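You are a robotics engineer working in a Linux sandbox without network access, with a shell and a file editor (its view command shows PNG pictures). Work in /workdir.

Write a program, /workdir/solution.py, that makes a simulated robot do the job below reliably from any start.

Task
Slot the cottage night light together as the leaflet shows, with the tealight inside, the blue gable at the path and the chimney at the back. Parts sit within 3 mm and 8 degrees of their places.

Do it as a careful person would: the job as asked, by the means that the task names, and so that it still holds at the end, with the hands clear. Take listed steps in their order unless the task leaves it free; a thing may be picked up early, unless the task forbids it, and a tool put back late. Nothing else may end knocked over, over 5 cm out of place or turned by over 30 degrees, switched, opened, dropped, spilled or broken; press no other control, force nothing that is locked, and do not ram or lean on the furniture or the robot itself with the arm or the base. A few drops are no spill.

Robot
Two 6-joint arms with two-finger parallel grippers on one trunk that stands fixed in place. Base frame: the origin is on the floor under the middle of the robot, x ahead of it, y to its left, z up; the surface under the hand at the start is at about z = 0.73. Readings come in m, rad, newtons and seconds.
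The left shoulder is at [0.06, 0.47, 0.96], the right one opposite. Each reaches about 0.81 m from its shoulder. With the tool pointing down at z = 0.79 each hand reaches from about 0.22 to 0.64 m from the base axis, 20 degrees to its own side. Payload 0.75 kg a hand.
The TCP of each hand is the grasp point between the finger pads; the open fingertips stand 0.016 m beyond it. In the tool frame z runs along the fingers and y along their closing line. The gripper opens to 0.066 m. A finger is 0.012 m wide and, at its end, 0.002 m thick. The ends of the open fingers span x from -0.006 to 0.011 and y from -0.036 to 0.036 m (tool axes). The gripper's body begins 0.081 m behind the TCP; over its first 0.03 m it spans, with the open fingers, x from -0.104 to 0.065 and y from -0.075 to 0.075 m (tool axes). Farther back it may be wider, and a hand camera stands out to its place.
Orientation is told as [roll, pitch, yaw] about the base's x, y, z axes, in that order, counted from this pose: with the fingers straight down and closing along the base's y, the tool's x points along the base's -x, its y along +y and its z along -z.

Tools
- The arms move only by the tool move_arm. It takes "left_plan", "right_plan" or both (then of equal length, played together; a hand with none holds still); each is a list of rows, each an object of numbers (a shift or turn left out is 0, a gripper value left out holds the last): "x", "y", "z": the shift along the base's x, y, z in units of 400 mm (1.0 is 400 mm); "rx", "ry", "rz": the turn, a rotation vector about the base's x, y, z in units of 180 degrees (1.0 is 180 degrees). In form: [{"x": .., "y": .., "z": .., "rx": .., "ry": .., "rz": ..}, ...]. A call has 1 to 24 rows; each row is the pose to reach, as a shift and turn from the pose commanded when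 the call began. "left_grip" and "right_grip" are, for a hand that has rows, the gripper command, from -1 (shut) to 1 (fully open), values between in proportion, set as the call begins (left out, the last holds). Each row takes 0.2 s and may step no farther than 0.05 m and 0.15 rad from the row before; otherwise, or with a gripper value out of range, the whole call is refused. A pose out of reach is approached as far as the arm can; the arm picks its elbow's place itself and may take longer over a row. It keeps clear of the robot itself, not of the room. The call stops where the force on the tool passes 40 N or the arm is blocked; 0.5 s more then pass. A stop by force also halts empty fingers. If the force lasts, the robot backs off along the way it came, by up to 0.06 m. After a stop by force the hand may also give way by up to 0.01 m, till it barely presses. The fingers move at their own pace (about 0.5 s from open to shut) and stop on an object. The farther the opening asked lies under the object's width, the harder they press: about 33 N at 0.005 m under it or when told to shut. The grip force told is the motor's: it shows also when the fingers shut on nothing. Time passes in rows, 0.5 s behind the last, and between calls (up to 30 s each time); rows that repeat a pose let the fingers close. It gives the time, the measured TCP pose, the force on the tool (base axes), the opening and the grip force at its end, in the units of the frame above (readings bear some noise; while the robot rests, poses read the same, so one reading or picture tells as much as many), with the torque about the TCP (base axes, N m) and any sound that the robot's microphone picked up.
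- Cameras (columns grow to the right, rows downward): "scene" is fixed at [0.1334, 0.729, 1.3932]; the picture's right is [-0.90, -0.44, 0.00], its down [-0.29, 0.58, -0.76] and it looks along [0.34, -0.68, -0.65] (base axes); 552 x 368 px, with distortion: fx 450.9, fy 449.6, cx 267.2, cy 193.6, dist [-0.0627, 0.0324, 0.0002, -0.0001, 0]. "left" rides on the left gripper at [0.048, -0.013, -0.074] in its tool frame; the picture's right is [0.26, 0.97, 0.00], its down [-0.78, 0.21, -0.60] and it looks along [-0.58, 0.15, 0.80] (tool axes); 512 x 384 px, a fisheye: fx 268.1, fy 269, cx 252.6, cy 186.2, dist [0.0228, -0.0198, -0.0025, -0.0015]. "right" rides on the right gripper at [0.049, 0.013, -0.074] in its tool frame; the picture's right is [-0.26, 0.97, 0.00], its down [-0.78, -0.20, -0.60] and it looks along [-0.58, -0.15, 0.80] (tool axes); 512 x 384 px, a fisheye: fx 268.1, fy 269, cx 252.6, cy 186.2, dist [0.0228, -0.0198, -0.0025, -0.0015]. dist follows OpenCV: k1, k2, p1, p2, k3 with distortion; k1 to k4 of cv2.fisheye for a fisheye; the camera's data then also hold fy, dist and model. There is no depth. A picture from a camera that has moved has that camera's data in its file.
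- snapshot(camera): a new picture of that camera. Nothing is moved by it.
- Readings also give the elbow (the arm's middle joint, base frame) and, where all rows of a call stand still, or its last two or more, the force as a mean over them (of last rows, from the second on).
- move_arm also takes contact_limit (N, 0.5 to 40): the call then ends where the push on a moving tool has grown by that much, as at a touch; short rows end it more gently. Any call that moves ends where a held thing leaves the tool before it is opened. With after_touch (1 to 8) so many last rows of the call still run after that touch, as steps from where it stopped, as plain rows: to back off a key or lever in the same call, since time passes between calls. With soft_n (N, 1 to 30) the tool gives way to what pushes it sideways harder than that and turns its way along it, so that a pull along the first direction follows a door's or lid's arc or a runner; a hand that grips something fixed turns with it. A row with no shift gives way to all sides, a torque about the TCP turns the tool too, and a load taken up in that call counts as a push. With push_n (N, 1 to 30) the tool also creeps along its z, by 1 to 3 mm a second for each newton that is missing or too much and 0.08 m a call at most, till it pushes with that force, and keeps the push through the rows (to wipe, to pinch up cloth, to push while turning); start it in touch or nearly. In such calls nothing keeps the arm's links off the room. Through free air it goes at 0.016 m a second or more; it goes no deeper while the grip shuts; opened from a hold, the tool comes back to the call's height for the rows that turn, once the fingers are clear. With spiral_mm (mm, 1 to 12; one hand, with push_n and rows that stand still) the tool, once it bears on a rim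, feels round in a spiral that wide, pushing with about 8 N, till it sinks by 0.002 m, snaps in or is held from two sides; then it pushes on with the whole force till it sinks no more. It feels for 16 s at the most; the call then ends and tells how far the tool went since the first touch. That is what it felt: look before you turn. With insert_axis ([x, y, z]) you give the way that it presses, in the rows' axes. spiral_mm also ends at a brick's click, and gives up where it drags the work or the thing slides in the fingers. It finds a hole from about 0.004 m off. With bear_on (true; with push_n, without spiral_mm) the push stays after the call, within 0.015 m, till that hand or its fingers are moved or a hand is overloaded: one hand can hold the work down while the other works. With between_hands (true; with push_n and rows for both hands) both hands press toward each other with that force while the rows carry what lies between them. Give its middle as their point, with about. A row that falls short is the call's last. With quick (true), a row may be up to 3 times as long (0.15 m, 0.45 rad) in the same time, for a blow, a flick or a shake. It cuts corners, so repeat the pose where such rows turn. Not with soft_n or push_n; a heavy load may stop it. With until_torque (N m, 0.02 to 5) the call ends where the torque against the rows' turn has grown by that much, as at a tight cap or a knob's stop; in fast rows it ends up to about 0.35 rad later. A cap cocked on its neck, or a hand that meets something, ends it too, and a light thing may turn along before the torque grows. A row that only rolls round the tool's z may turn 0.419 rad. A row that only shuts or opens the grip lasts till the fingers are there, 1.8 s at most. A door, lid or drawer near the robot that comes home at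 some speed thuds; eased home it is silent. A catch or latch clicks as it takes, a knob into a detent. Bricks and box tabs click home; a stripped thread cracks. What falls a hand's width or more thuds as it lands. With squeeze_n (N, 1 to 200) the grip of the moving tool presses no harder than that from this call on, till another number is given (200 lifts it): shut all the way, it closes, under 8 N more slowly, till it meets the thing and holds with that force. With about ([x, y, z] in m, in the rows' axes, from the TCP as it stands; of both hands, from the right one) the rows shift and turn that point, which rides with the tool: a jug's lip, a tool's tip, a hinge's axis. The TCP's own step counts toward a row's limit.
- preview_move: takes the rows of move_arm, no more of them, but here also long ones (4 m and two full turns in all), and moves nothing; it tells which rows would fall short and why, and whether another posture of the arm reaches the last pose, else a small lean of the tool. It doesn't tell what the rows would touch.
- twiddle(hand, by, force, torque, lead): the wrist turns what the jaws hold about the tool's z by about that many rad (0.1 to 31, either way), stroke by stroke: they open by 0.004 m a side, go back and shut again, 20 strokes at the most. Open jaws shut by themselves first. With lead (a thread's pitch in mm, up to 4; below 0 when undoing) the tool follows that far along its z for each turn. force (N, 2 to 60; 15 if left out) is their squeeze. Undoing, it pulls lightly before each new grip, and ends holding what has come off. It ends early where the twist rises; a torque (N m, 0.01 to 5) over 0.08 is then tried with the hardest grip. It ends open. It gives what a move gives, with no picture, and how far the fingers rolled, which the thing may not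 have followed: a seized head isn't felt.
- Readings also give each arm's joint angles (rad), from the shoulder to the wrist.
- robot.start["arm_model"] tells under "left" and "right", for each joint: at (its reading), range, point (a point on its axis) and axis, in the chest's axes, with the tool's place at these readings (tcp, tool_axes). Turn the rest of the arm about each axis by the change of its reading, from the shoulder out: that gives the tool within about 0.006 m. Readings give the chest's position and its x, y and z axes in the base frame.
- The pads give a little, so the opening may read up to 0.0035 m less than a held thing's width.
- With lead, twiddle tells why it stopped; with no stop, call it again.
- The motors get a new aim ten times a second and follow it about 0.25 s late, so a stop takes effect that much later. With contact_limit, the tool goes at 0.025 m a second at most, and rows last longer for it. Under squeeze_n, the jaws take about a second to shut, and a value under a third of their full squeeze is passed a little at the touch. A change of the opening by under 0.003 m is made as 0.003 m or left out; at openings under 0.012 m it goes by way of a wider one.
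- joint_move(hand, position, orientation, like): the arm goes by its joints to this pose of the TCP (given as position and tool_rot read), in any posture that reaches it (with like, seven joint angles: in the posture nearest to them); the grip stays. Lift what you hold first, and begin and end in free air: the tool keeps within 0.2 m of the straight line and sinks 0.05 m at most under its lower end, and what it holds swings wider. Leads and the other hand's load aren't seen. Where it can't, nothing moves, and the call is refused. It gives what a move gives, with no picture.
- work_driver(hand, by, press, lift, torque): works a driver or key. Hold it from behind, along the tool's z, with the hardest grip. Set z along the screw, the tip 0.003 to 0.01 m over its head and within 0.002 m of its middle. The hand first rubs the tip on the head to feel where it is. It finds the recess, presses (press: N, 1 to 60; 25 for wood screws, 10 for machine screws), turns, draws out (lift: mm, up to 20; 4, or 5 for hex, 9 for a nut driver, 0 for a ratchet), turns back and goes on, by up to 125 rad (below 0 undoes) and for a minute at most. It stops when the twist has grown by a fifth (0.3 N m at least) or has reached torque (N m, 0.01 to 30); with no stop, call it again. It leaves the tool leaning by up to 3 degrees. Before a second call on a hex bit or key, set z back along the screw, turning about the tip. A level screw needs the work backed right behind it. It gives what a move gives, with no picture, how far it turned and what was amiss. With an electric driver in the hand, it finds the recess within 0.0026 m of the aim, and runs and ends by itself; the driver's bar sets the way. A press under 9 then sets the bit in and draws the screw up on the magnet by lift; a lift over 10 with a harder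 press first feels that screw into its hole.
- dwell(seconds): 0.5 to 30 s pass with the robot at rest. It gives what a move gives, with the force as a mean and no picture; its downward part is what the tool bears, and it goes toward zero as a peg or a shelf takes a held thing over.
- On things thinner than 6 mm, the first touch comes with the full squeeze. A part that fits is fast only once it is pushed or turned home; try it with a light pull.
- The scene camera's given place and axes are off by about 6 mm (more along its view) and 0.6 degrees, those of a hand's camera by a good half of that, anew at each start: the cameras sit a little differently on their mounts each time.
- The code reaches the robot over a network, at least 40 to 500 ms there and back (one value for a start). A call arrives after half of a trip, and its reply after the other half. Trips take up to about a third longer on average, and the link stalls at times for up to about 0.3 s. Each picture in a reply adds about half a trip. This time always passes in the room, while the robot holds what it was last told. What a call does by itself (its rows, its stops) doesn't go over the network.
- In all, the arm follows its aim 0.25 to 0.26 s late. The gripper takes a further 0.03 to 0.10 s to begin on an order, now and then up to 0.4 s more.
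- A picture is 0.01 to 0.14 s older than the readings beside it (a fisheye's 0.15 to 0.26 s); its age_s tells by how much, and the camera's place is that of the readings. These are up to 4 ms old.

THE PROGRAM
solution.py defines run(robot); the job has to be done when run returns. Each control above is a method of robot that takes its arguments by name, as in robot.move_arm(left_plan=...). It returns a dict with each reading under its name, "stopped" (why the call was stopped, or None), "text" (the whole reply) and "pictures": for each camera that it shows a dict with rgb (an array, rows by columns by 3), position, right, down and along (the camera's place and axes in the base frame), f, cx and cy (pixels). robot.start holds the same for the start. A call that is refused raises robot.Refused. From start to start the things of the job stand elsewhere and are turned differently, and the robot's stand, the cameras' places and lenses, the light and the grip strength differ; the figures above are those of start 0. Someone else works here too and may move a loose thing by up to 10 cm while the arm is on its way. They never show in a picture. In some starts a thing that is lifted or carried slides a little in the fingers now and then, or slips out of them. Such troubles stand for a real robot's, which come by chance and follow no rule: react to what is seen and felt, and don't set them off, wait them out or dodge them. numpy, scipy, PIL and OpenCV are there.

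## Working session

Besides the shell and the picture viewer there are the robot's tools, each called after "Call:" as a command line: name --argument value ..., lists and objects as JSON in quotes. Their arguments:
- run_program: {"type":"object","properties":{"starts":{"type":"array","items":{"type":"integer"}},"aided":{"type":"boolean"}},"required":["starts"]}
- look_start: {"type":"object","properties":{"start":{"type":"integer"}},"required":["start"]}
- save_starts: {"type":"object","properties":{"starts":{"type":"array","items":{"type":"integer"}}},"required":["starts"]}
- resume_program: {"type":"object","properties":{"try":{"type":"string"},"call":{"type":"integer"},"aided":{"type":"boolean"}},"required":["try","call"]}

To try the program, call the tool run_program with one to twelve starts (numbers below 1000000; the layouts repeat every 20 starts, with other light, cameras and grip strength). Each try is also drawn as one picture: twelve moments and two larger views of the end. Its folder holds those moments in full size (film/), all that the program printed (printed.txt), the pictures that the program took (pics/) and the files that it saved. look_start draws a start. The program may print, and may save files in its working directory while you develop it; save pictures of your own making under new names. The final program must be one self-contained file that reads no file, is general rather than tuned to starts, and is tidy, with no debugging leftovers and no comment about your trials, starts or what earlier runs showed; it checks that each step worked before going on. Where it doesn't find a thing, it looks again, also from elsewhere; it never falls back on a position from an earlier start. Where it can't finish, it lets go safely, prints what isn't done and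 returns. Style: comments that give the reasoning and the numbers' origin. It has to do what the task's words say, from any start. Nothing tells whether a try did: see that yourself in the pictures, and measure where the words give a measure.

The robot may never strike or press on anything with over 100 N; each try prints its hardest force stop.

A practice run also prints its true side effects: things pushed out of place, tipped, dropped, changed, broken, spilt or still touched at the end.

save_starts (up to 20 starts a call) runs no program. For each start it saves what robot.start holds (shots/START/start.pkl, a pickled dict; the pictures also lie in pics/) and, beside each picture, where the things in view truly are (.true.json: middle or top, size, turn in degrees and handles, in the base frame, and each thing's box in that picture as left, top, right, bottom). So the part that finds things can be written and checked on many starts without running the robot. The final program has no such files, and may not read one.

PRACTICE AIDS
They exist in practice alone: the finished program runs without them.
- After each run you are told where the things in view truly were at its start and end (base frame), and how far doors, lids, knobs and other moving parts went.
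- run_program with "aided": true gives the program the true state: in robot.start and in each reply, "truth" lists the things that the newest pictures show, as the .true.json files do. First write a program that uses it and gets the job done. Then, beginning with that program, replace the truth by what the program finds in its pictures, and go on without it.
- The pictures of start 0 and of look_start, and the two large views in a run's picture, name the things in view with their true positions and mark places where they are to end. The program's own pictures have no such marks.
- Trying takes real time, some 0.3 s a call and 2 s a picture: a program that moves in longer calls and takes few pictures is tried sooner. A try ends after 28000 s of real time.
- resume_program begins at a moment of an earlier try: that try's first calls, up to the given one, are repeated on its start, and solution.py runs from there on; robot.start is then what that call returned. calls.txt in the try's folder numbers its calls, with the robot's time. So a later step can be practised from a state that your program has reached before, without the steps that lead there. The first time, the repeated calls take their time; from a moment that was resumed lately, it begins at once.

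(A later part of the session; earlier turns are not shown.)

```bash
cd /workdir; cat src/15_belief.py src/20_vision.py
```

```text
# ---------------------------------------------------------------------------------------------
# Belief: one Kalman filter holds the errors of both arms, of their cameras and of all things
# ---------------------------------------------------------------------------------------------

class Belief:
    def __init__(self):
        self.frames = []
        self.covariance = np.zeros((0, 0))

    def root(self):
        """A matrix that turns independent unit errors into errors of all the frames."""
        values, vectors = np.linalg.eigh(self.covariance)
        return vectors[:, values > 1e-11] * np.sqrt(values[values > 1e-11])

    def correct(self, change, covariance):
        for frame in self.frames:
            frame.absorb(change[frame.slot])
        self.covariance = covariance

    def observe(self, frame, seen, camera, doubt):
        """The camera, taken to be where it is believed, saw the frame at the pose seen."""
        slope = adjoint(inv(frame.pose())) @ (frame.twists() - camera.twists())
        gain = self.covariance @ slope.T @ np.linalg.inv(slope @ self.covariance @ slope.T + np.diag(doubt ** 2))
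        self.correct(gain @ as_six(inv(frame.pose()) @ seen), self.covariance - gain @ slope @ self.covariance)

    def saved(self):
        return self.covariance.copy(), [dict(vars(frame)) for frame in self.frames]

    def restore(self, saved):
        self.covariance = saved[0].copy()
        for frame, fields in zip(self.frames, saved[1]):
            vars(frame).update(fields)


class Frame:
    """A pose in its parent's frame, with six errors in the belief: a shift and a turn in its own axes."""

    def __init__(self, belief, parent=None, local=np.eye(4), doubt=np.zeros(6)):
        self.belief = belief
        self.slot = slice(len(belief.covariance), len(belief.covariance) + 6)
        belief.frames.append(self)
        belief.covariance = np.pad(belief.covariance, (0, 6))
        self.attach(parent, local, doubt)

    def attach(self, parent, local, doubt):
        self.parent, self.local = parent, local
        self.fade(0)
        self.loosen(doubt)

    def fade(self, kept):
        self.belief.covariance[self.slot] *= kept
        self.belief.covariance[:, self.slot] *= kept

    def loosen(self, doubt, axes=None):
        """Adds doubt, in the frame's own axes or in those of another pose in the room."""
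        root = np.diag(doubt) if axes is None else adjoint(inv(self.pose()) @ axes) * doubt
        self.belief.covariance[self.slot, self.slot] += root @ root.T

    def absorb(self, change):
        self.local = self.local @ nudge(change)

    def pose(self, change=None):
        local = self.local if change is None else self.local @ nudge(change[self.slot])
        return local if self.parent is None else self.parent.pose(change) @ local

    def twists(self, change=None):
        """How the frame moves in the room with each error of the belief."""
        twists = np.zeros((6, len(self.belief.covariance))) if self.parent is None else self.parent.twists(change)
        twists[:, self.slot] = adjoint(self.pose(change))
        return twists

    def doubt(self, other):
        """The standard deviations of this frame's pose against another's, in its own axes."""
        slope = adjoint(inv(self.pose())) @ (self.twists() - other.twists())
        return np.sqrt(np.diag(slope @ self.belief.covariance @ slope.T).clip(0))


class Body(Frame):
    """A frame with a shape. It hides and obstructs only while its place is known."""

    def __init__(self, belief, name, shape, parent=None):
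        super().__init__(belief, parent)
        self.name, self.shape, self.known = name, shape, parent is not None

    def middle(self):
        return carry(self.pose(), self.shape.middle)


# ---------------------------------------------------------------------------------------------
# Vision: shapes are fitted to the edges in the hand cameras' pictures
# ---------------------------------------------------------------------------------------------

def sample(image, uv):
    """The image at these pixel places, of any leading shape."""
    flat_uv = uv.reshape(len(uv), -1, 2).astype(np.float32)
    values = cv2.remap(image, flat_uv, None, cv2.INTER_LINEAR, borderMode=cv2.BORDER_REPLICATE)
    return values.reshape(uv.shape[:-1] + image.shape[2:])


def tint(rgb):
    logs = np.log(rgb + 8.0)  # the 8 keeps the grain of dark pixels from passing for colour
    return logs[..., ::2] - logs[..., 1:2]


def likeness(tints, surfaces):
    """0 to 1: how well these tints go with these surfaces."""
    known = TINTS[surfaces]
    return np.exp(-0.5 * (((tints - known[..., :2]) / known[..., 2:]) ** 2).sum(-1))


def table_tint(rgb):
    """The commonest tint among the light pixels is that of the grey table."""
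    small = cv2.blur(rgb.astype(np.float32), (5, 5))[::3, ::3].reshape(-1, 3)
    tints = tint(small[(small.max(1) < 250) & (small[:, 1] > np.percentile(small[:, 1], 55))])
    middle = np.array([0.0, -0.05])
    for width in (0.08, 0.05, 0.03, 0.03, 0.03):
        weights = np.exp(-0.5 * (norm(tints - middle) / width) ** 2) + 1e-12
        middle = weights @ tints / weights.sum()
    return middle


def hidden(points, eye, screens):
    """Which points the screens, each a shape and its pose, hide from the eye."""
    result = np.zeros(len(points), bool)
    sight = unit(points - eye)
    for shape, T in screens:
        middle = carry(T, shape.middle) - eye
        k = np.nonzero(~result & (middle @ middle - (sight @ middle) ** 2 < shape.radius ** 2))[0]
        if len(k):
            result[k] = shape.hides(carry(inv(T), points[k]), carry(inv(T), eye))
    return result


class Lens:
    """OpenCV's fisheye."""

    def __init__(self, data):
        self.focal = np.array([data["f"], data["fy"]])
        self.centre = np.array([data["cx"], data["cy"]])
        self.bend = np.asarray(data["dist"], float)
        self.size = np.array(data["rgb"].shape[1::-1])

    def pixels(self, points):
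        across = np.hypot(points[..., 0], points[..., 1]) + 1e-12
        angle = np.arctan2(across, points[..., 2]).clip(0, 1.3)
        scale = angle * (1 + angle ** 2 * np.polyval(self.bend[::-1], angle ** 2)) / across
        return points[..., :2] * scale[..., None] * self.focal + self.centre

    def shows(self, points, screens=(), border=4):
        """Which points lie in the picture and behind no screen, all in the camera's frame."""
        uv = self.pixels(points)
        seen = (uv > border).all(1) & (uv < self.size - 1 - border).all(1)
        seen &= norm((uv - self.centre) / self.focal) < 0.98  # farther out the lens goes black
        seen[seen] = ~hidden(points[seen], np.zeros(3), screens)
        return seen


class Picture:
    """A picture with its colour cast taken out, and the frame of the camera that took it."""

    def __init__(self, rgb, cast, lens, camera):
        self.rgb = (rgb * np.exp([-cast[0], 0, -cast[1]])).astype(np.float32)
        self.lens, self.camera = lens, camera


class Edges:
    """The visible pieces of one shape's edges, and the steps in the picture that may be theirs."""

    def __init__(self, picture, shape, T, screens):
        self.picture = picture
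        lens = picture.lens
        sight = inv(T)[:3, 3] - shape.points
        distance = norm(sight)
        facing = np.einsum("nij,nj->ni", shape.normals, sight) / distance[:, None]
        with np.errstate(invalid="ignore"):
            wide = shape.widths * facing * lens.focal[0] / distance[:, None]  # in pixels
        front = facing > 0
        k = np.nonzero(np.where(shape.smooth, front[:, 0] != front[:, 1], front.any(1)))[0]
        k = k[lens.shows(carry(T, shape.points[k]), screens)]
        # Side a is the face that shows wider; side b is the other face, or what lies behind.
        a = np.argmax(np.where(front[k], wide[k], -1), axis=1)
        wide_a, wide_b = wide[k, a], np.where(front[k, 1 - a], wide[k, 1 - a], np.inf)
        surfaces = np.c_[shape.surfaces[k, a], np.where(front[k, 1 - a] & (wide_b > 0.7), shape.surfaces[k, 1 - a], ANY)]
        points = carry(T, shape.points[k])
        uv = lens.pixels(points)
        along = lens.pixels(points + shape.spans[k] @ T[:3, :3].T) - uv
        inward = lens.pixels(points + shape.ways[k, a] @ T[:3, :3].T * 1e-4) - uv
        across = unit(along)[:, ::-1] * (1, -1)
        across *= np.where((across * inward).sum(1) > 0, -1, 1)[:, None]
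        # A face that shows narrower than two pixels melts into its neighbours.
        keep = (wide_a > 2) & ((wide_b > 2) | (wide_b <= 0.7)) & (norm(along) > 0.5)
        self.index, self.uv, self.across, self.surfaces = k[keep], uv[keep], across[keep], surfaces[keep]
        self.weights = np.minimum(norm(along[keep]) / 3, 1)
        # Faces of one paint may be lit alike, so their crease need not show.
        self.telling = self.weights * (self.surfaces[:, 0] != self.surfaces[:, 1])
        points = points[keep]
        pull = np.stack([((lens.pixels(points + step) - self.uv) * self.across).sum(1)
                         for step in np.eye(3) * 1e-5], axis=1) / 1e-5
        self.by_twist = np.hstack([pull, np.cross(points, pull)])  # pixels across, for a twist in the camera's frame

    def search(self, reach):
        """Keeps for each piece the three likeliest steps within reach (pixels) across it."""
        steps = np.arange(-np.ceil(reach) - 2.5, np.ceil(reach) + 2.6, 0.5)
        line = self.uv[:, None] + steps[:, None] * self.across[:, None]
        along = self.across[:, None, ::-1] * (1, -1)
        colours = sum(sample(self.picture.rgb, line + k * along) for k in (-1, 0, 1)) / 3
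        slope = norm(colours[:, 2:] - colours[:, :-2])[:, 2:-2] + norm(colours[:, 4:] - colours[:, :-4])[:, 1:-1] / 2
        before, here, after = slope[:, :-2], slope[:, 1:-1], slope[:, 2:]
        side_a, side_b = colours[:, :-8], colours[:, 8:]
        strength = here / (colours[:, 4:-4].mean(-1) + 30)
        score = strength ** 2 / (strength ** 2 + 0.15 ** 2) * ((here > before) & (here >= after))
        inner, outer = self.surfaces.T[:, :, None]
        score *= (0.03 + 0.97 * likeness(tint(side_a), inner) ** 0.5) * (0.03 + 0.97 * likeness(tint(side_b), outer) ** 0.5)
        # An outline seldom has the same strong paint behind it; such a step is rather a crease.
        score *= 1 - 0.7 * ((outer == ANY) & np.isin(inner, (RED, GREEN, BLUE, CLAY))) * likeness(tint(side_b), inner) ** 0.5
        rank = SHADES[inner] - SHADES[outer]
        lighter = np.where(np.isin(inner, (GRIP, BLACK)) & (outer == ANY), -1, np.where(np.abs(rank) >= 2, np.sign(rank), 0))
        score *= np.where((side_a - side_b).sum(-1) * lighter < 0, 0.03, 1)
        peak = steps[4:-4] + 0.25 * ((before - after) / np.minimum(before - 2 * here + after, -1e-6)).clip(-1, 1)
        best = np.argsort(-score, axis=1)[:, :3]
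        self.offsets, self.scores = np.take_along_axis(peak, best, 1), np.take_along_axis(score, best, 1)


class Fit:
    """Finds the change of the belief that lays the wanted bodies' edges on the pictures' edges.

    It works on x, the errors counted in their standard deviations. The belief stays as it is until
    accept() is called. With a seed above 0 the search begins at a random place within the doubt.
    """

    STRAY = 0.08  # a step that scores less than this is as likely to be clutter
    ENOUGH = 0.5  # of a body's edges have to be found; clutter alone gives up to about 0.35

    def __init__(self, pictures, wanted, seed=0):
        self.pictures, self.wanted, self.belief = pictures, wanted, wanted[0].belief
        self.root = self.belief.root()
        self.random = np.random.default_rng(seed)
        self.x = self.random.normal(size=self.root.shape[1]) * (0.8 if seed else 0)
        self.information = np.eye(len(self.x))
        self.hits = np.zeros(0, bool)
        for step, size in ((self.sweep, 1), (self.sweep, 0.3), (self.polish, 1.2), (self.polish, 0.6)):
            if not self.linearise(size if step == self.sweep else 0):
                break
            step(size)

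    def linearise(self, share):
        change = self.root @ self.x
        poses = {body: body.pose(change) for body in self.belief.frames
                 if isinstance(body, Body) and (body.known or body in self.wanted)}
        self.found, slopes = [], []
        for picture in self.pictures:
            view = inv(picture.camera.pose(change))
            screens = [(body.shape, view @ T) for body, T in poses.items()]
            for body in self.wanted:
                edges = Edges(picture, body.shape, view @ poses[body], screens)
                if len(edges.uv):
                    twists = adjoint(view) @ (body.twists(change) - picture.camera.twists(change))
                    slopes.append(edges.by_twist @ (twists @ self.root))
                    edges.search(np.clip(2.5 * share * np.percentile(norm(slopes[-1]), 80), 3, 24))
                    self.found.append((body, edges))
        if self.found:
            self.slope = np.vstack(slopes)  # pixels for each standard deviation
            self.offsets, self.scores, self.weights = (np.concatenate([getattr(edges, field) for _, edges in self.found])
                                                       for field in ("offsets", "scores", "weights"))
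        return self.found

    def sweep(self, share):
        """Tries many x at once and draws them together, so that a wrong edge can't trap the fit."""
        k = self.random.permutation(len(self.slope))[:400]
        _, sizes, ways = np.linalg.svd(self.slope[k] / np.sqrt(len(k)), full_matrices=False)
        ways = ways[:min(10, np.sum(sizes * share > 0.35))]  # the few ways in which the doubt shows
        if not len(ways):
            return
        slope, offsets, scores = (a.astype(np.float32) for a in (self.slope[k] @ ways.T, self.offsets[k], self.scores[k]))
        weights = self.weights[k] * len(self.slope) / len(k)
        middle, root = np.zeros(len(ways)), np.eye(len(ways)) * share
        for _ in range(7):
            tries = middle + self.random.normal(size=(300, len(middle))) @ root.T
            tries[0] = middle
            blur = max(1.0, 0.35 * np.median(norm(slope @ root)))
            miss = ((tries @ slope.T).astype(np.float32)[..., None] - offsets) / np.float32(blur)
            merit = (scores / (1 + miss * miss)).max(-1) @ weights / 2 - 0.5 * ((tries + ways @ self.x) ** 2).sum(1)
            best = tries[np.argsort(-merit)[:30]]
            middle = best.mean(0)
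            root = np.linalg.cholesky(0.75 * np.atleast_2d(np.cov(best.T)) + 0.25 * root @ root.T)
        self.x += middle @ ways

    def polish(self, blur):
        """Least squares on the steps near the edges, each weighted by how likely it is the right one."""
        move = np.zeros(len(self.x))
        for _ in range(6):
            miss = self.offsets - (self.slope @ move)[:, None]
            trust = self.scores * np.exp(-0.5 * (miss / blur) ** 2)
            trust /= trust.sum(1, keepdims=True) + self.STRAY
            # Neighbouring pieces share their errors, so each counts as good to one pixel only.
            self.information = self.slope.T @ ((self.weights * trust.sum(1))[:, None] * self.slope) + np.eye(len(move))
            move += np.linalg.solve(self.information, self.slope.T @ (self.weights * (trust * miss).sum(1)) - move - self.x)
        self.x += move
        self.hits = (self.scores * (np.abs(miss) < 1.0)).max(1) > 0.15

    def count(self, body):
        """How many pieces of the body's edges were found, and how many should show."""
        found = total = first = 0
        for other, edges in self.found:
            if other is body:
                found += edges.telling @ self.hits[first:first + len(edges.uv)]
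                total += edges.telling.sum()
            first += len(edges.uv)
        return found, total

    def support(self, body):
        """The share of the body's edges that were found; a few pieces alone don't count for much."""
        found, total = self.count(body)
        return found / (total + 4)

    def misses(self, body):
        return self.count(body)[1] > 12 and self.support(body) < self.ENOUGH

    def merit(self):
        return sum(2 * found - total for found, total in map(self.count, self.wanted)) - 0.5 * self.x @ self.x

    def accept(self):
        self.belief.correct(self.root @ self.x, self.root @ np.linalg.solve(self.information, self.root.T))
```

```bash
cd /workdir; cat src/30_arm.py src/35_kit.py
```

```text
# ---------------------------------------------------------------------------------------------
# Kinematics, from robot.start["arm_model"]. All joints at 0 point the arm straight up.
# ---------------------------------------------------------------------------------------------

UPPER_ARM, FOREARM, HAND = np.array([0.0596, 0, 0.3]), 0.3, 0.1997
STRETCH = 0.590  # from shoulder to wrist; the robot gives up about 0.008 m farther out
# The joints' ranges less a margin for their errors. The wrist always bends one way and stays clear
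# of straight, so the robot's own choice of joint angles is the one that is planned here.
LOWEST, HIGHEST = np.array([-2.0, -1.2, 0.3, -1.9, 0.3, -2.93]), np.array([2.0, 1.17, 2.75, 1.9, 2.1, 2.93])
DOWNWARD = np.diag([-1.0, 1, -1])  # the tool's axes at roll = pitch = yaw = 0


def about(axis, angle):
    """Rotations about y (axis 1) or z (axis 2) for any number of angles."""
    i, j = (axis + 1) % 3, (axis + 2) % 3
    R = np.zeros(np.shape(angle) + (3, 3))
    R[..., axis, axis] = 1
    R[..., i, i] = R[..., j, j] = np.cos(angle)
    R[..., j, i], R[..., i, j] = np.sin(angle), -np.sin(angle)
    return R


JOINT_AXES = (2, 1, 1, 2, 1, 2)


def links(q):
    """Each link's rotation, the elbow and the wrist, seen from the shoulder."""
    turns = [about(2, q[..., 0])]
    for joint in range(1, 6):
        turns.append(turns[-1] @ about(JOINT_AXES[joint], q[..., joint]))
    elbow = turns[1] @ UPPER_ARM
    return turns, elbow, elbow + FOREARM * turns[2][..., 2]


def forward(q):
    turns, _, wrist = links(q)
    T = np.zeros(q.shape[:-1] + (4, 4))
    T[..., :3, :3], T[..., :3, 3], T[..., 3, 3] = turns[5], wrist + HAND * turns[5][..., 2], 1
    return T


def joint_twists(q):
    turns, elbow, wrist = links(q)
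    axes = np.array([R[:, axis] for R, axis in zip(turns, JOINT_AXES)])
    return np.vstack([np.cross([0 * elbow, 0 * elbow, elbow, wrist, wrist, wrist], axes).T, axes.T])


def inverse(T):
    """The joint angles for poses seen from the shoulder; the elbow is straight where they lie too far."""
    x, y, z = np.moveaxis(T[..., :3, 3] - HAND * T[..., :3, 2], -1, 0)
    upper, crook = norm(UPPER_ARM), np.arctan2(UPPER_ARM[0], UPPER_ARM[2])
    bend = np.arccos(((x * x + y * y + z * z - upper ** 2 - FOREARM ** 2) / (2 * upper * FOREARM)).clip(-1, 1))
    waist = np.arctan2(y, x)
    lift = np.arctan2(np.hypot(x, y), z) - np.arctan2(FOREARM * np.sin(bend), upper + FOREARM * np.cos(bend)) - crook
    M = np.swapaxes(about(2, waist) @ about(1, lift + bend + crook), -1, -2) @ T[..., :3, :3]
    return np.stack([waist, lift, bend + crook, np.arctan2(M[..., 1, 2], M[..., 0, 2]),
                     np.arccos(M[..., 2, 2].clip(-1, 1)), np.arctan2(M[..., 2, 1], -M[..., 2, 0])], -1)


def allowed(q, spare=0.0):
    """Whether the arm can stand so, with so many radians to spare at each joint."""
    turns, _, wrist = links(q)
    # The corners of the camera on the hand's back, which must keep off the forearm when the wrist bends far.
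    corners = np.swapaxes(turns[2], -1, -2) @ turns[5] @ np.array([[-0.104, -0.104], [-0.03, 0.03], [0.05, 0.05]])
    clear = ((np.hypot(corners[..., 0, :], corners[..., 1, :]) > 0.05 + 0.1 * spare) | (corners[..., 2, :] > 0)).all(-1)
    return clear & (q > LOWEST + spare).all(-1) & (q < HIGHEST - spare).all(-1) & (norm(wrist) < STRETCH - 0.1 * spare)


def tool_pose(x, y, z, yaw=0.0, pitch=0.0, roll=0.0):
    return pose((x, y, z), Rotation.from_euler("xyz", [roll, pitch, yaw]).as_matrix() @ DOWNWARD)


class Chain(Frame):
    """The joints. Their zeros are off by up to some degrees; local holds those six offsets."""

    angles = np.zeros(6)

    def absorb(self, change):
        self.local = self.local + change

    def true_angles(self, change):
        return self.angles + self.local + (0 if change is None else change[self.slot])

    def pose(self, change=None):
        return self.parent.pose(change) @ forward(self.true_angles(change))

    def twists(self, change=None):
        twists = self.parent.twists(change)
        twists[:, self.slot] = adjoint(self.parent.pose(change)) @ joint_twists(self.true_angles(change))
        return twists


# ---------------------------------------------------------------------------------------------
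# A hand: its readings, its camera and its moves
# ---------------------------------------------------------------------------------------------

FULLY_OPEN = 0.066
STIFFNESS = 800  # N/m: how hard the hand presses down for the way that its command lies beyond it


class Trouble(Exception):
    """A step didn't work. The text says what was seen or felt."""


class Hand:
    # What the model of the arm leaves unexplained, and the travel over which that changes.
    LEFT_OVER, LEFT_OVER_TRAVEL = spread(0.6, 0.6, 0.6, 0.12, 0.12, 0.12), 0.15
    # Friction: a joint starts to move only when its command is this far (rad) ahead of it.
    PLAY = np.array([2.7, 14, 7.3, 2.4, 3.4, 2.3]) * 1e-3

    def __init__(self, robot, belief, name):
        self.robot, self.name, self.side = robot, name, 1 if name == "left" else -1
        self.origin = pose((0.06, 0.47 * self.side, 0.96))
        self.shoulder = Frame(belief, None, self.origin, spread(3, 3, 2, 0.2, 0.2, 0.2))
        self.chain = Chain(belief, self.shoulder, np.zeros(6), np.array([1.0, 0.5, 0.5, 2.5, 2.5, 2.5]) * DEG)
        self.tool = Frame(belief, self.chain, np.eye(4), self.LEFT_OVER)
        self.fingers = [Body(belief, "finger", finger_shape(side), self.tool) for side in (-1, 1)]
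        self.housing = Body(belief, "gripper", housing_shape(), self.tool)
        self.limbs = [Body(belief, "arm", solid(sides), self.shoulder)
                      for sides in (((-30, 85), (-45, 45), (120, 330)), ((-32, 32), (-40, 40), (-30, 320)))]
        self.read(robot.start)
        data = robot.start["pictures"][name]
        given = pose(data["position"], Rotation.from_matrix(np.c_[data["right"], data["down"], data["along"]]).as_matrix())
        self.camera = Frame(belief, self.tool, inv(self.origin @ forward(self.angles)) @ given,
                            spread(2.2, 2.2, 3.7, 0.35, 0.35, 0.35))
        self.lens, self.casts = Lens(data), []
        self.held = None
        self.partner = None
        self.command = None  # the commanded joint angles, while they are known
        self.bias = np.zeros(6)  # what the sag in middle() leaves over

    @property
    def angles(self):
        return self.chain.angles

    def read(self, reply):
        roll, pitch, yaw = reply[self.name + "_tool_rot"]
        angles = inverse(inv(self.origin) @ tool_pose(*reply[self.name + "_position"], yaw, pitch, roll))
        distance, angle = apart(forward(angles), forward(self.angles))
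        self.chain.angles = angles
        kept = np.exp(-((distance + 0.1 * angle) / self.LEFT_OVER_TRAVEL) ** 1.5 - 0.005)
        self.tool.local = nudge(as_six(self.tool.local) * kept)
        self.tool.fade(kept)
        self.tool.loosen(self.LEFT_OVER * np.sqrt(1 - kept ** 2))
        self.opening = max(reply[self.name + "_opening"], 0.0)
        for body, local in zip(self.fingers + self.limbs, self.finger_poses(self.opening) + self.limb_poses(angles)):
            body.local = local

    def call(self, tool, **arguments):
        reply = getattr(self.robot, tool)(**arguments)
        self.read(reply)
        self.partner.read(reply)  # an arm at rest creeps by some millimetres
        return reply

    @staticmethod
    def finger_poses(opening):
        return [pose((0, side * opening / 2, 0)) for side in (-1, 1)]

    def limb_poses(self, angles):
        turns, elbow, _ = links(angles + self.chain.local)
        return [pose(turn=turns[1]), pose(elbow, turns[2])]

    def pose(self, angles=None):
        """Where the tool truly is, or would be at these readings."""
        return self.shoulder.pose() @ forward((self.angles if angles is None else angles) + self.chain.local) @ self.tool.local

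    def angles_for(self, T):
        return inverse(inv(self.shoulder.pose()) @ T @ inv(self.tool.local)) - self.chain.local

    def solids(self, angles=None, opening=None):
        """The two fingers, the housing and the two links as shapes with their poses."""
        angles = self.angles if angles is None else angles
        T = self.pose(angles)
        poses = [T @ local for local in self.finger_poses(self.opening if opening is None else opening)] + [T]
        poses += [self.shoulder.pose() @ local for local in self.limb_poses(angles)]
        return [(body.shape, T) for body, T in zip(self.fingers + [self.housing] + self.limbs, poses)]

    def load(self, angles=None):
        return [(self.held.shape, self.pose(angles) @ self.held.local)] if self.held else []

    def develop(self, rgb):
        if len(self.casts) < 7:
            self.casts.append(table_tint(rgb))
        return Picture(rgb, np.median(self.casts, axis=0), self.lens, self.camera)

    def snapshot(self):
        return self.develop(self.robot.snapshot(camera=self.name)["pictures"][self.name]["rgb"])

    def middle(self, angles):
        """The command that holds the joints here without leaning on their friction; the arm sags under its weight."""
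        _, elbow, wrist = links(angles)
        elbow, wrist = (about(2, -angles[0]) @ np.c_[elbow, wrist])[0]
        return angles + self.bias - np.array([0, 0.036 * wrist, 0.027 * (wrist - elbow), 0, 0, 0])

    def lead(self):
        return (self.command - self.middle(self.angles)).clip(-self.PLAY, self.PLAY)

    def learn(self, before):
        """After a free move: a joint that moved is at the end of its play, any other within it."""
        moved = self.angles - before
        expected = np.where(np.abs(moved) > 0.002, np.sign(moved) * self.PLAY, self.lead())
        self.bias += 0.2 * (self.command - self.middle(self.angles) - expected).clip(-0.006, 0.006)

    def take_over(self):
        """Rows count from the commanded pose, which isn't told; a joint move to where the hand is sets it."""
        self.command = self.middle(self.angles)
        T = self.origin @ forward(self.command)
        self.call("joint_move", hand=self.name, position=T[:3, 3].tolist(),
                  orientation=Rotation.from_matrix(T[:3, :3] @ DOWNWARD).as_euler("xyz").tolist())

    def send(self, commands, **options):
        """Plays commanded joint angles, a row each, putting in rows where a step would be too long."""
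        poses = [forward(self.command)]
        for T in forward(np.array(commands)):
            start = poses[-1]
            distance, angle = apart(start, T)
            count = int(max(distance / 0.048, angle / 0.145)) + 1
            poses += [between(start, T, (i + 1) / count) for i in range(count)]
        for first in range(0, len(poses) - 1, 24):
            start = poses[first]
            rows = [np.r_[(T[:3, 3] - start[:3, 3]) / 0.4, rot_vector(T[:3, :3] @ start[:3, :3].T) / np.pi]
                    for T in poses[first + 1:first + 25]]
            plan = [dict(zip(("x", "y", "z", "rx", "ry", "rz"), row.tolist())) for row in rows]
            reply = self.call("move_arm", **{self.name + "_plan": plan}, **options)
            if reply["stopped"]:
                self.take_over()
                raise Trouble(f"the {self.name} arm was stopped: {reply['stopped']}")
        self.command = np.array(commands[-1])

    def follow(self, path, rest=1, **options):
        """Moves through joint angles with each command ahead of its joint by the play, so that friction doesn't hold it back."""
        last, lead, commands = self.angles, self.lead(), []
        for angles in path:
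            moving = np.abs(angles - last) > 0.001  # less is within the noise of the readings
            lead = np.where(moving, np.sign(angles - last) * self.PLAY, lead)
            last = np.where(moving, angles, last)
            commands.append(self.middle(angles) + lead)
        self.send(commands + commands[-1:] * rest, **options)

    def line(self, T, step=0.015):
        """Joint angles along the straight way to a pose."""
        start = self.pose()
        distance, angle = apart(start, T)
        count = int(max(distance / step, angle / 0.08)) + 1
        path = self.angles_for(np.array([between(start, T, (i + 1) / count) for i in range(count)]))
        if not allowed(path, -0.04).all():
            raise Trouble(f"the {self.name} arm can't reach there")
        return path

    def slopes(self, point):
        """How a point that rides with the tool shifts, and how the tool turns, with each joint."""
        return adjoint(pose(-point) @ self.shoulder.pose()) @ joint_twists(self.angles + self.chain.local)

    def settle(self, T, tip, within=0.4):
        """Brings the tip (a point in the tool's frame) to its place at T within so many millimetres.

        Only short calls are free of scatter, and turning the shoulder or the elbow back takes a long
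        one. So the hand comes down in small steps, and the wrist makes up for small misses.
        """
        tolerance = spread(within, within, 2 * within, within, within, 0.6 * within)
        for _ in range(16):
            now = self.pose()
            miss = np.r_[carry(T, tip) - carry(now, tip), rot_vector(T[:3, :3] @ now[:3, :3].T)]
            if (np.abs(miss) < tolerance).all():
                break
            miss[2] = max(miss[2], -0.003) if miss[2] > -0.009 else miss[2] + 0.006
            slopes, lead = self.slopes(carry(now, tip)) / tolerance[:, None], self.lead()
            used = np.ones(6, bool)
            while True:
                step = np.zeros(6)
                step[used] = np.linalg.lstsq(slopes[:, used], miss / tolerance, rcond=None)[0]
                slack = np.sign(step) * self.PLAY - lead
                worth = np.where(used, np.abs(step) / (0.0005 + 0.1 * np.abs(slack)), np.inf)
                if worth.min() >= 1 or used.sum() <= 2:
                    break
                used[np.argmin(worth)] = False
            before = self.angles
            self.send([self.command + 0.7 * step + 0.8 * slack * used])
            self.learn(before)

    def lower(self, by, force, step=0.002):
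        """Goes straight down until it has gone so far or presses so hard; tells how far it went."""
        top = self.pose()[2, 3]
        down = np.linalg.solve(self.slopes(self.pose()[:3, 3]), [0, 0, -1, 0, 0, 0])
        slack = np.where(np.abs(down) > 0.3, np.sign(down) * self.PLAY - self.lead(), 0)
        asked = gone = 0.0
        while gone < by - 0.0005 and (asked - gone) * STIFFNESS < force:
            more = np.clip(by - gone, 0.0015, step)
            down = np.linalg.solve(self.slopes(self.pose()[:3, 3]), [0, 0, -more, 0, 0, 0])
            self.send([self.command + down + slack])
            asked, gone, slack = asked + more, top - self.pose()[2, 3], 0
        return gone

    def grip(self, opening, **options):
        self.send([self.command] * 4, **{self.name + "_grip": float(np.clip(2 * opening / FULLY_OPEN - 1, -1, 1))}, **options)


# ---------------------------------------------------------------------------------------------
# The things of the job: how they look, how they may lie, how they are held and where they go
# ---------------------------------------------------------------------------------------------

PINCH = np.array([2.5, 0, 13]) * MM  # where the fingertips meet, in the tool's frame
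X, Y = np.eye(3)[:2]
HALF_TURN = flat(yaw=np.pi)


def at(x, y, z=0.0, degrees=0.0):
    return flat(x * MM, y * MM, z * MM, degrees * DEG)


def grasps_at(point, closing, leans):
    """Tool poses that pinch a point (mm) from above, leaning by so many degrees, either way round."""
    poses = []
    for lean, side in product(leans, (-1, 1)):
        way = rot(closing * lean * DEG) @ -UP
        turn = np.c_[np.cross(side * closing, way), side * closing, way]
        # A leaning fingertip dips with its corner, so the pinch goes up by as much.
        poses.append(pose(np.array(point) * MM + 0.005 * abs(np.sin(lean * DEG)) * UP - turn @ PINCH, turn))
    return poses


class Thing(Body):
    """paints: its colours. downs: the own directions that point down as it rests, the usual one first.
    twins: the poses in which it looks the same. grasps: tool poses in its frame, with the fingers
    width (mm) apart. seat: its place on the base. entry: how far above that (mm) it meets its mates."""

    def __init__(self, belief, name, shape, paints, downs=(-UP,), twins=(np.eye(4), HALF_TURN), grasps=(), width=4,
                 seat=None, entry=0.0, mates=()):
        super().__init__(belief, name, shape)
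        self.paints, self.downs, self.twins = paints, unit(downs), np.array(twins)
        self.grasps, self.width, self.seat, self.entry, self.mates = np.array(grasps), width * MM, seat, entry * MM, mates
        self.round = len(twins) > 2
        self.double = None  # a pose in which it looks nearly the same
        self.seated = False


def make_kit(belief):
    """The base, the two racks, and the parts in the leaflet's order."""
    leans = range(-40, 41, 8)
    spins = [flat(yaw=angle) for angle in np.arange(24) * 15 * DEG]

    def flat_part(name, shape, paint, grasps, seat, entry=9.5, mates=()):
        return Thing(belief, name, shape, [paint], (Y, -Y), grasps=grasps, seat=seat, entry=entry, mates=mates)

    def round_part(name, shape, paints, downs, height, width, seat, entry, mates=()):
        grasps = [spin @ T for spin in spins for T in grasps_at((0, 0, height), Y, range(0, 131, 10))]
        return Thing(belief, name, shape, paints, downs, spins, grasps, width, seat, entry, mates)

    base = Thing(belief, "base", base_shape(), [WOOD], grasps=grasps_at((0, RECESS[1], -3), Y, range(-44, 45, 4)),
                 width=GABLE_SLOTS[1][1] - GABLE_SLOTS[0][1] - 2 * SLOT)
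    racks = [Thing(belief, name, rack_shape(), [SLATE]) for name in ("left rack", "right rack")]
    tealight = round_part("tealight", tealight_shape(), [WHITE, AMBER], (-UP, X, (1, 0, 1)), 10, 38, at(*RECESS, -4), 4)
    gables = [flat_part(name, gable_shape(paint == BLUE), paint, grasps_at((0, 0, 62), Y, leans), at(*slot))
              for name, paint, slot in zip(("blue gable", "window gable"), (BLUE, PLY), GABLE_SLOTS)]
    walls = [flat_part("side wall", wall_shape(), PLY, grasps_at((0, 0, 33), Y, leans), at(x, RECESS[1], 0, 90), 58, gables)
             for x in (-36, 36)]
    roof = Thing(belief, "roof", roof_shape(), [RED], (-UP, (1, 0, 0.87), (-1, 0, 0.87), Y, -Y), [np.eye(4)],
                 grasps_at((0, 0, 4), X, range(-56, 57, 8)), 10.8, at(*RECESS, 88), 12, gables + walls)
    pot = round_part("chimney pot", pot_shape(), [CLAY], (-UP, (1, 0, -0.08), UP), 19, 21.2,
                     roof.seat @ at(*PEG), 10.5, [roof])
    roof.double, pot.double = HALF_TURN, pose((0, 0, 27 * MM), rot(np.pi * X))
    tabbed = [flat_part("tabbed tree half", tabbed_shape(), GREEN, grasps_at((0, 0, 24), Y, leans), at(*slot))
              for slot in TREE_SLOTS]
    # A pointed half is held beside its middle, where the prongs of the other half won't meet the fingers.
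    beside = [T for side in (-1, 1) for T in grasps_at((12 * side, 0, 21), side * Y, range(20, 51, 6))]
    pointed = [flat_part("pointed tree half", pointed_shape(), GREEN, beside, at(*slot, 0, 90), 59.5, [mate])
               for slot, mate in zip(TREE_SLOTS, tabbed)]
    snowman = round_part("snowman", snowman_shape(), [WHITE, BLACK, RED], (-UP, (1, 0, 0.08)), 6, 22.4, at(*SNOWMAN_HOLE), 10)
    fences = [flat_part("fence", fence_shape(), WHITE, grasps_at((0, 0, 10), Y, leans), at(*slot)) for slot in FENCE_SLOTS]
    # Where the panels stand in their racks at first: in slots 8 mm deep.
    slots = {part: (racks[0], at(x, y, -8 if y == 29 else 1.5)) for pair, y in ((gables, 96), (walls, 29), (tabbed, -34), (fences, -96))
             for part, x in zip(pair, (-60, 60))}
    slots.update({part: (racks[1], at(75, y, -8)) for part, y in zip(pointed, (30, 95))})
    return base, racks, [tealight, *gables, *walls, roof, pot, *tabbed, *pointed, snowman, *fences], slots
```

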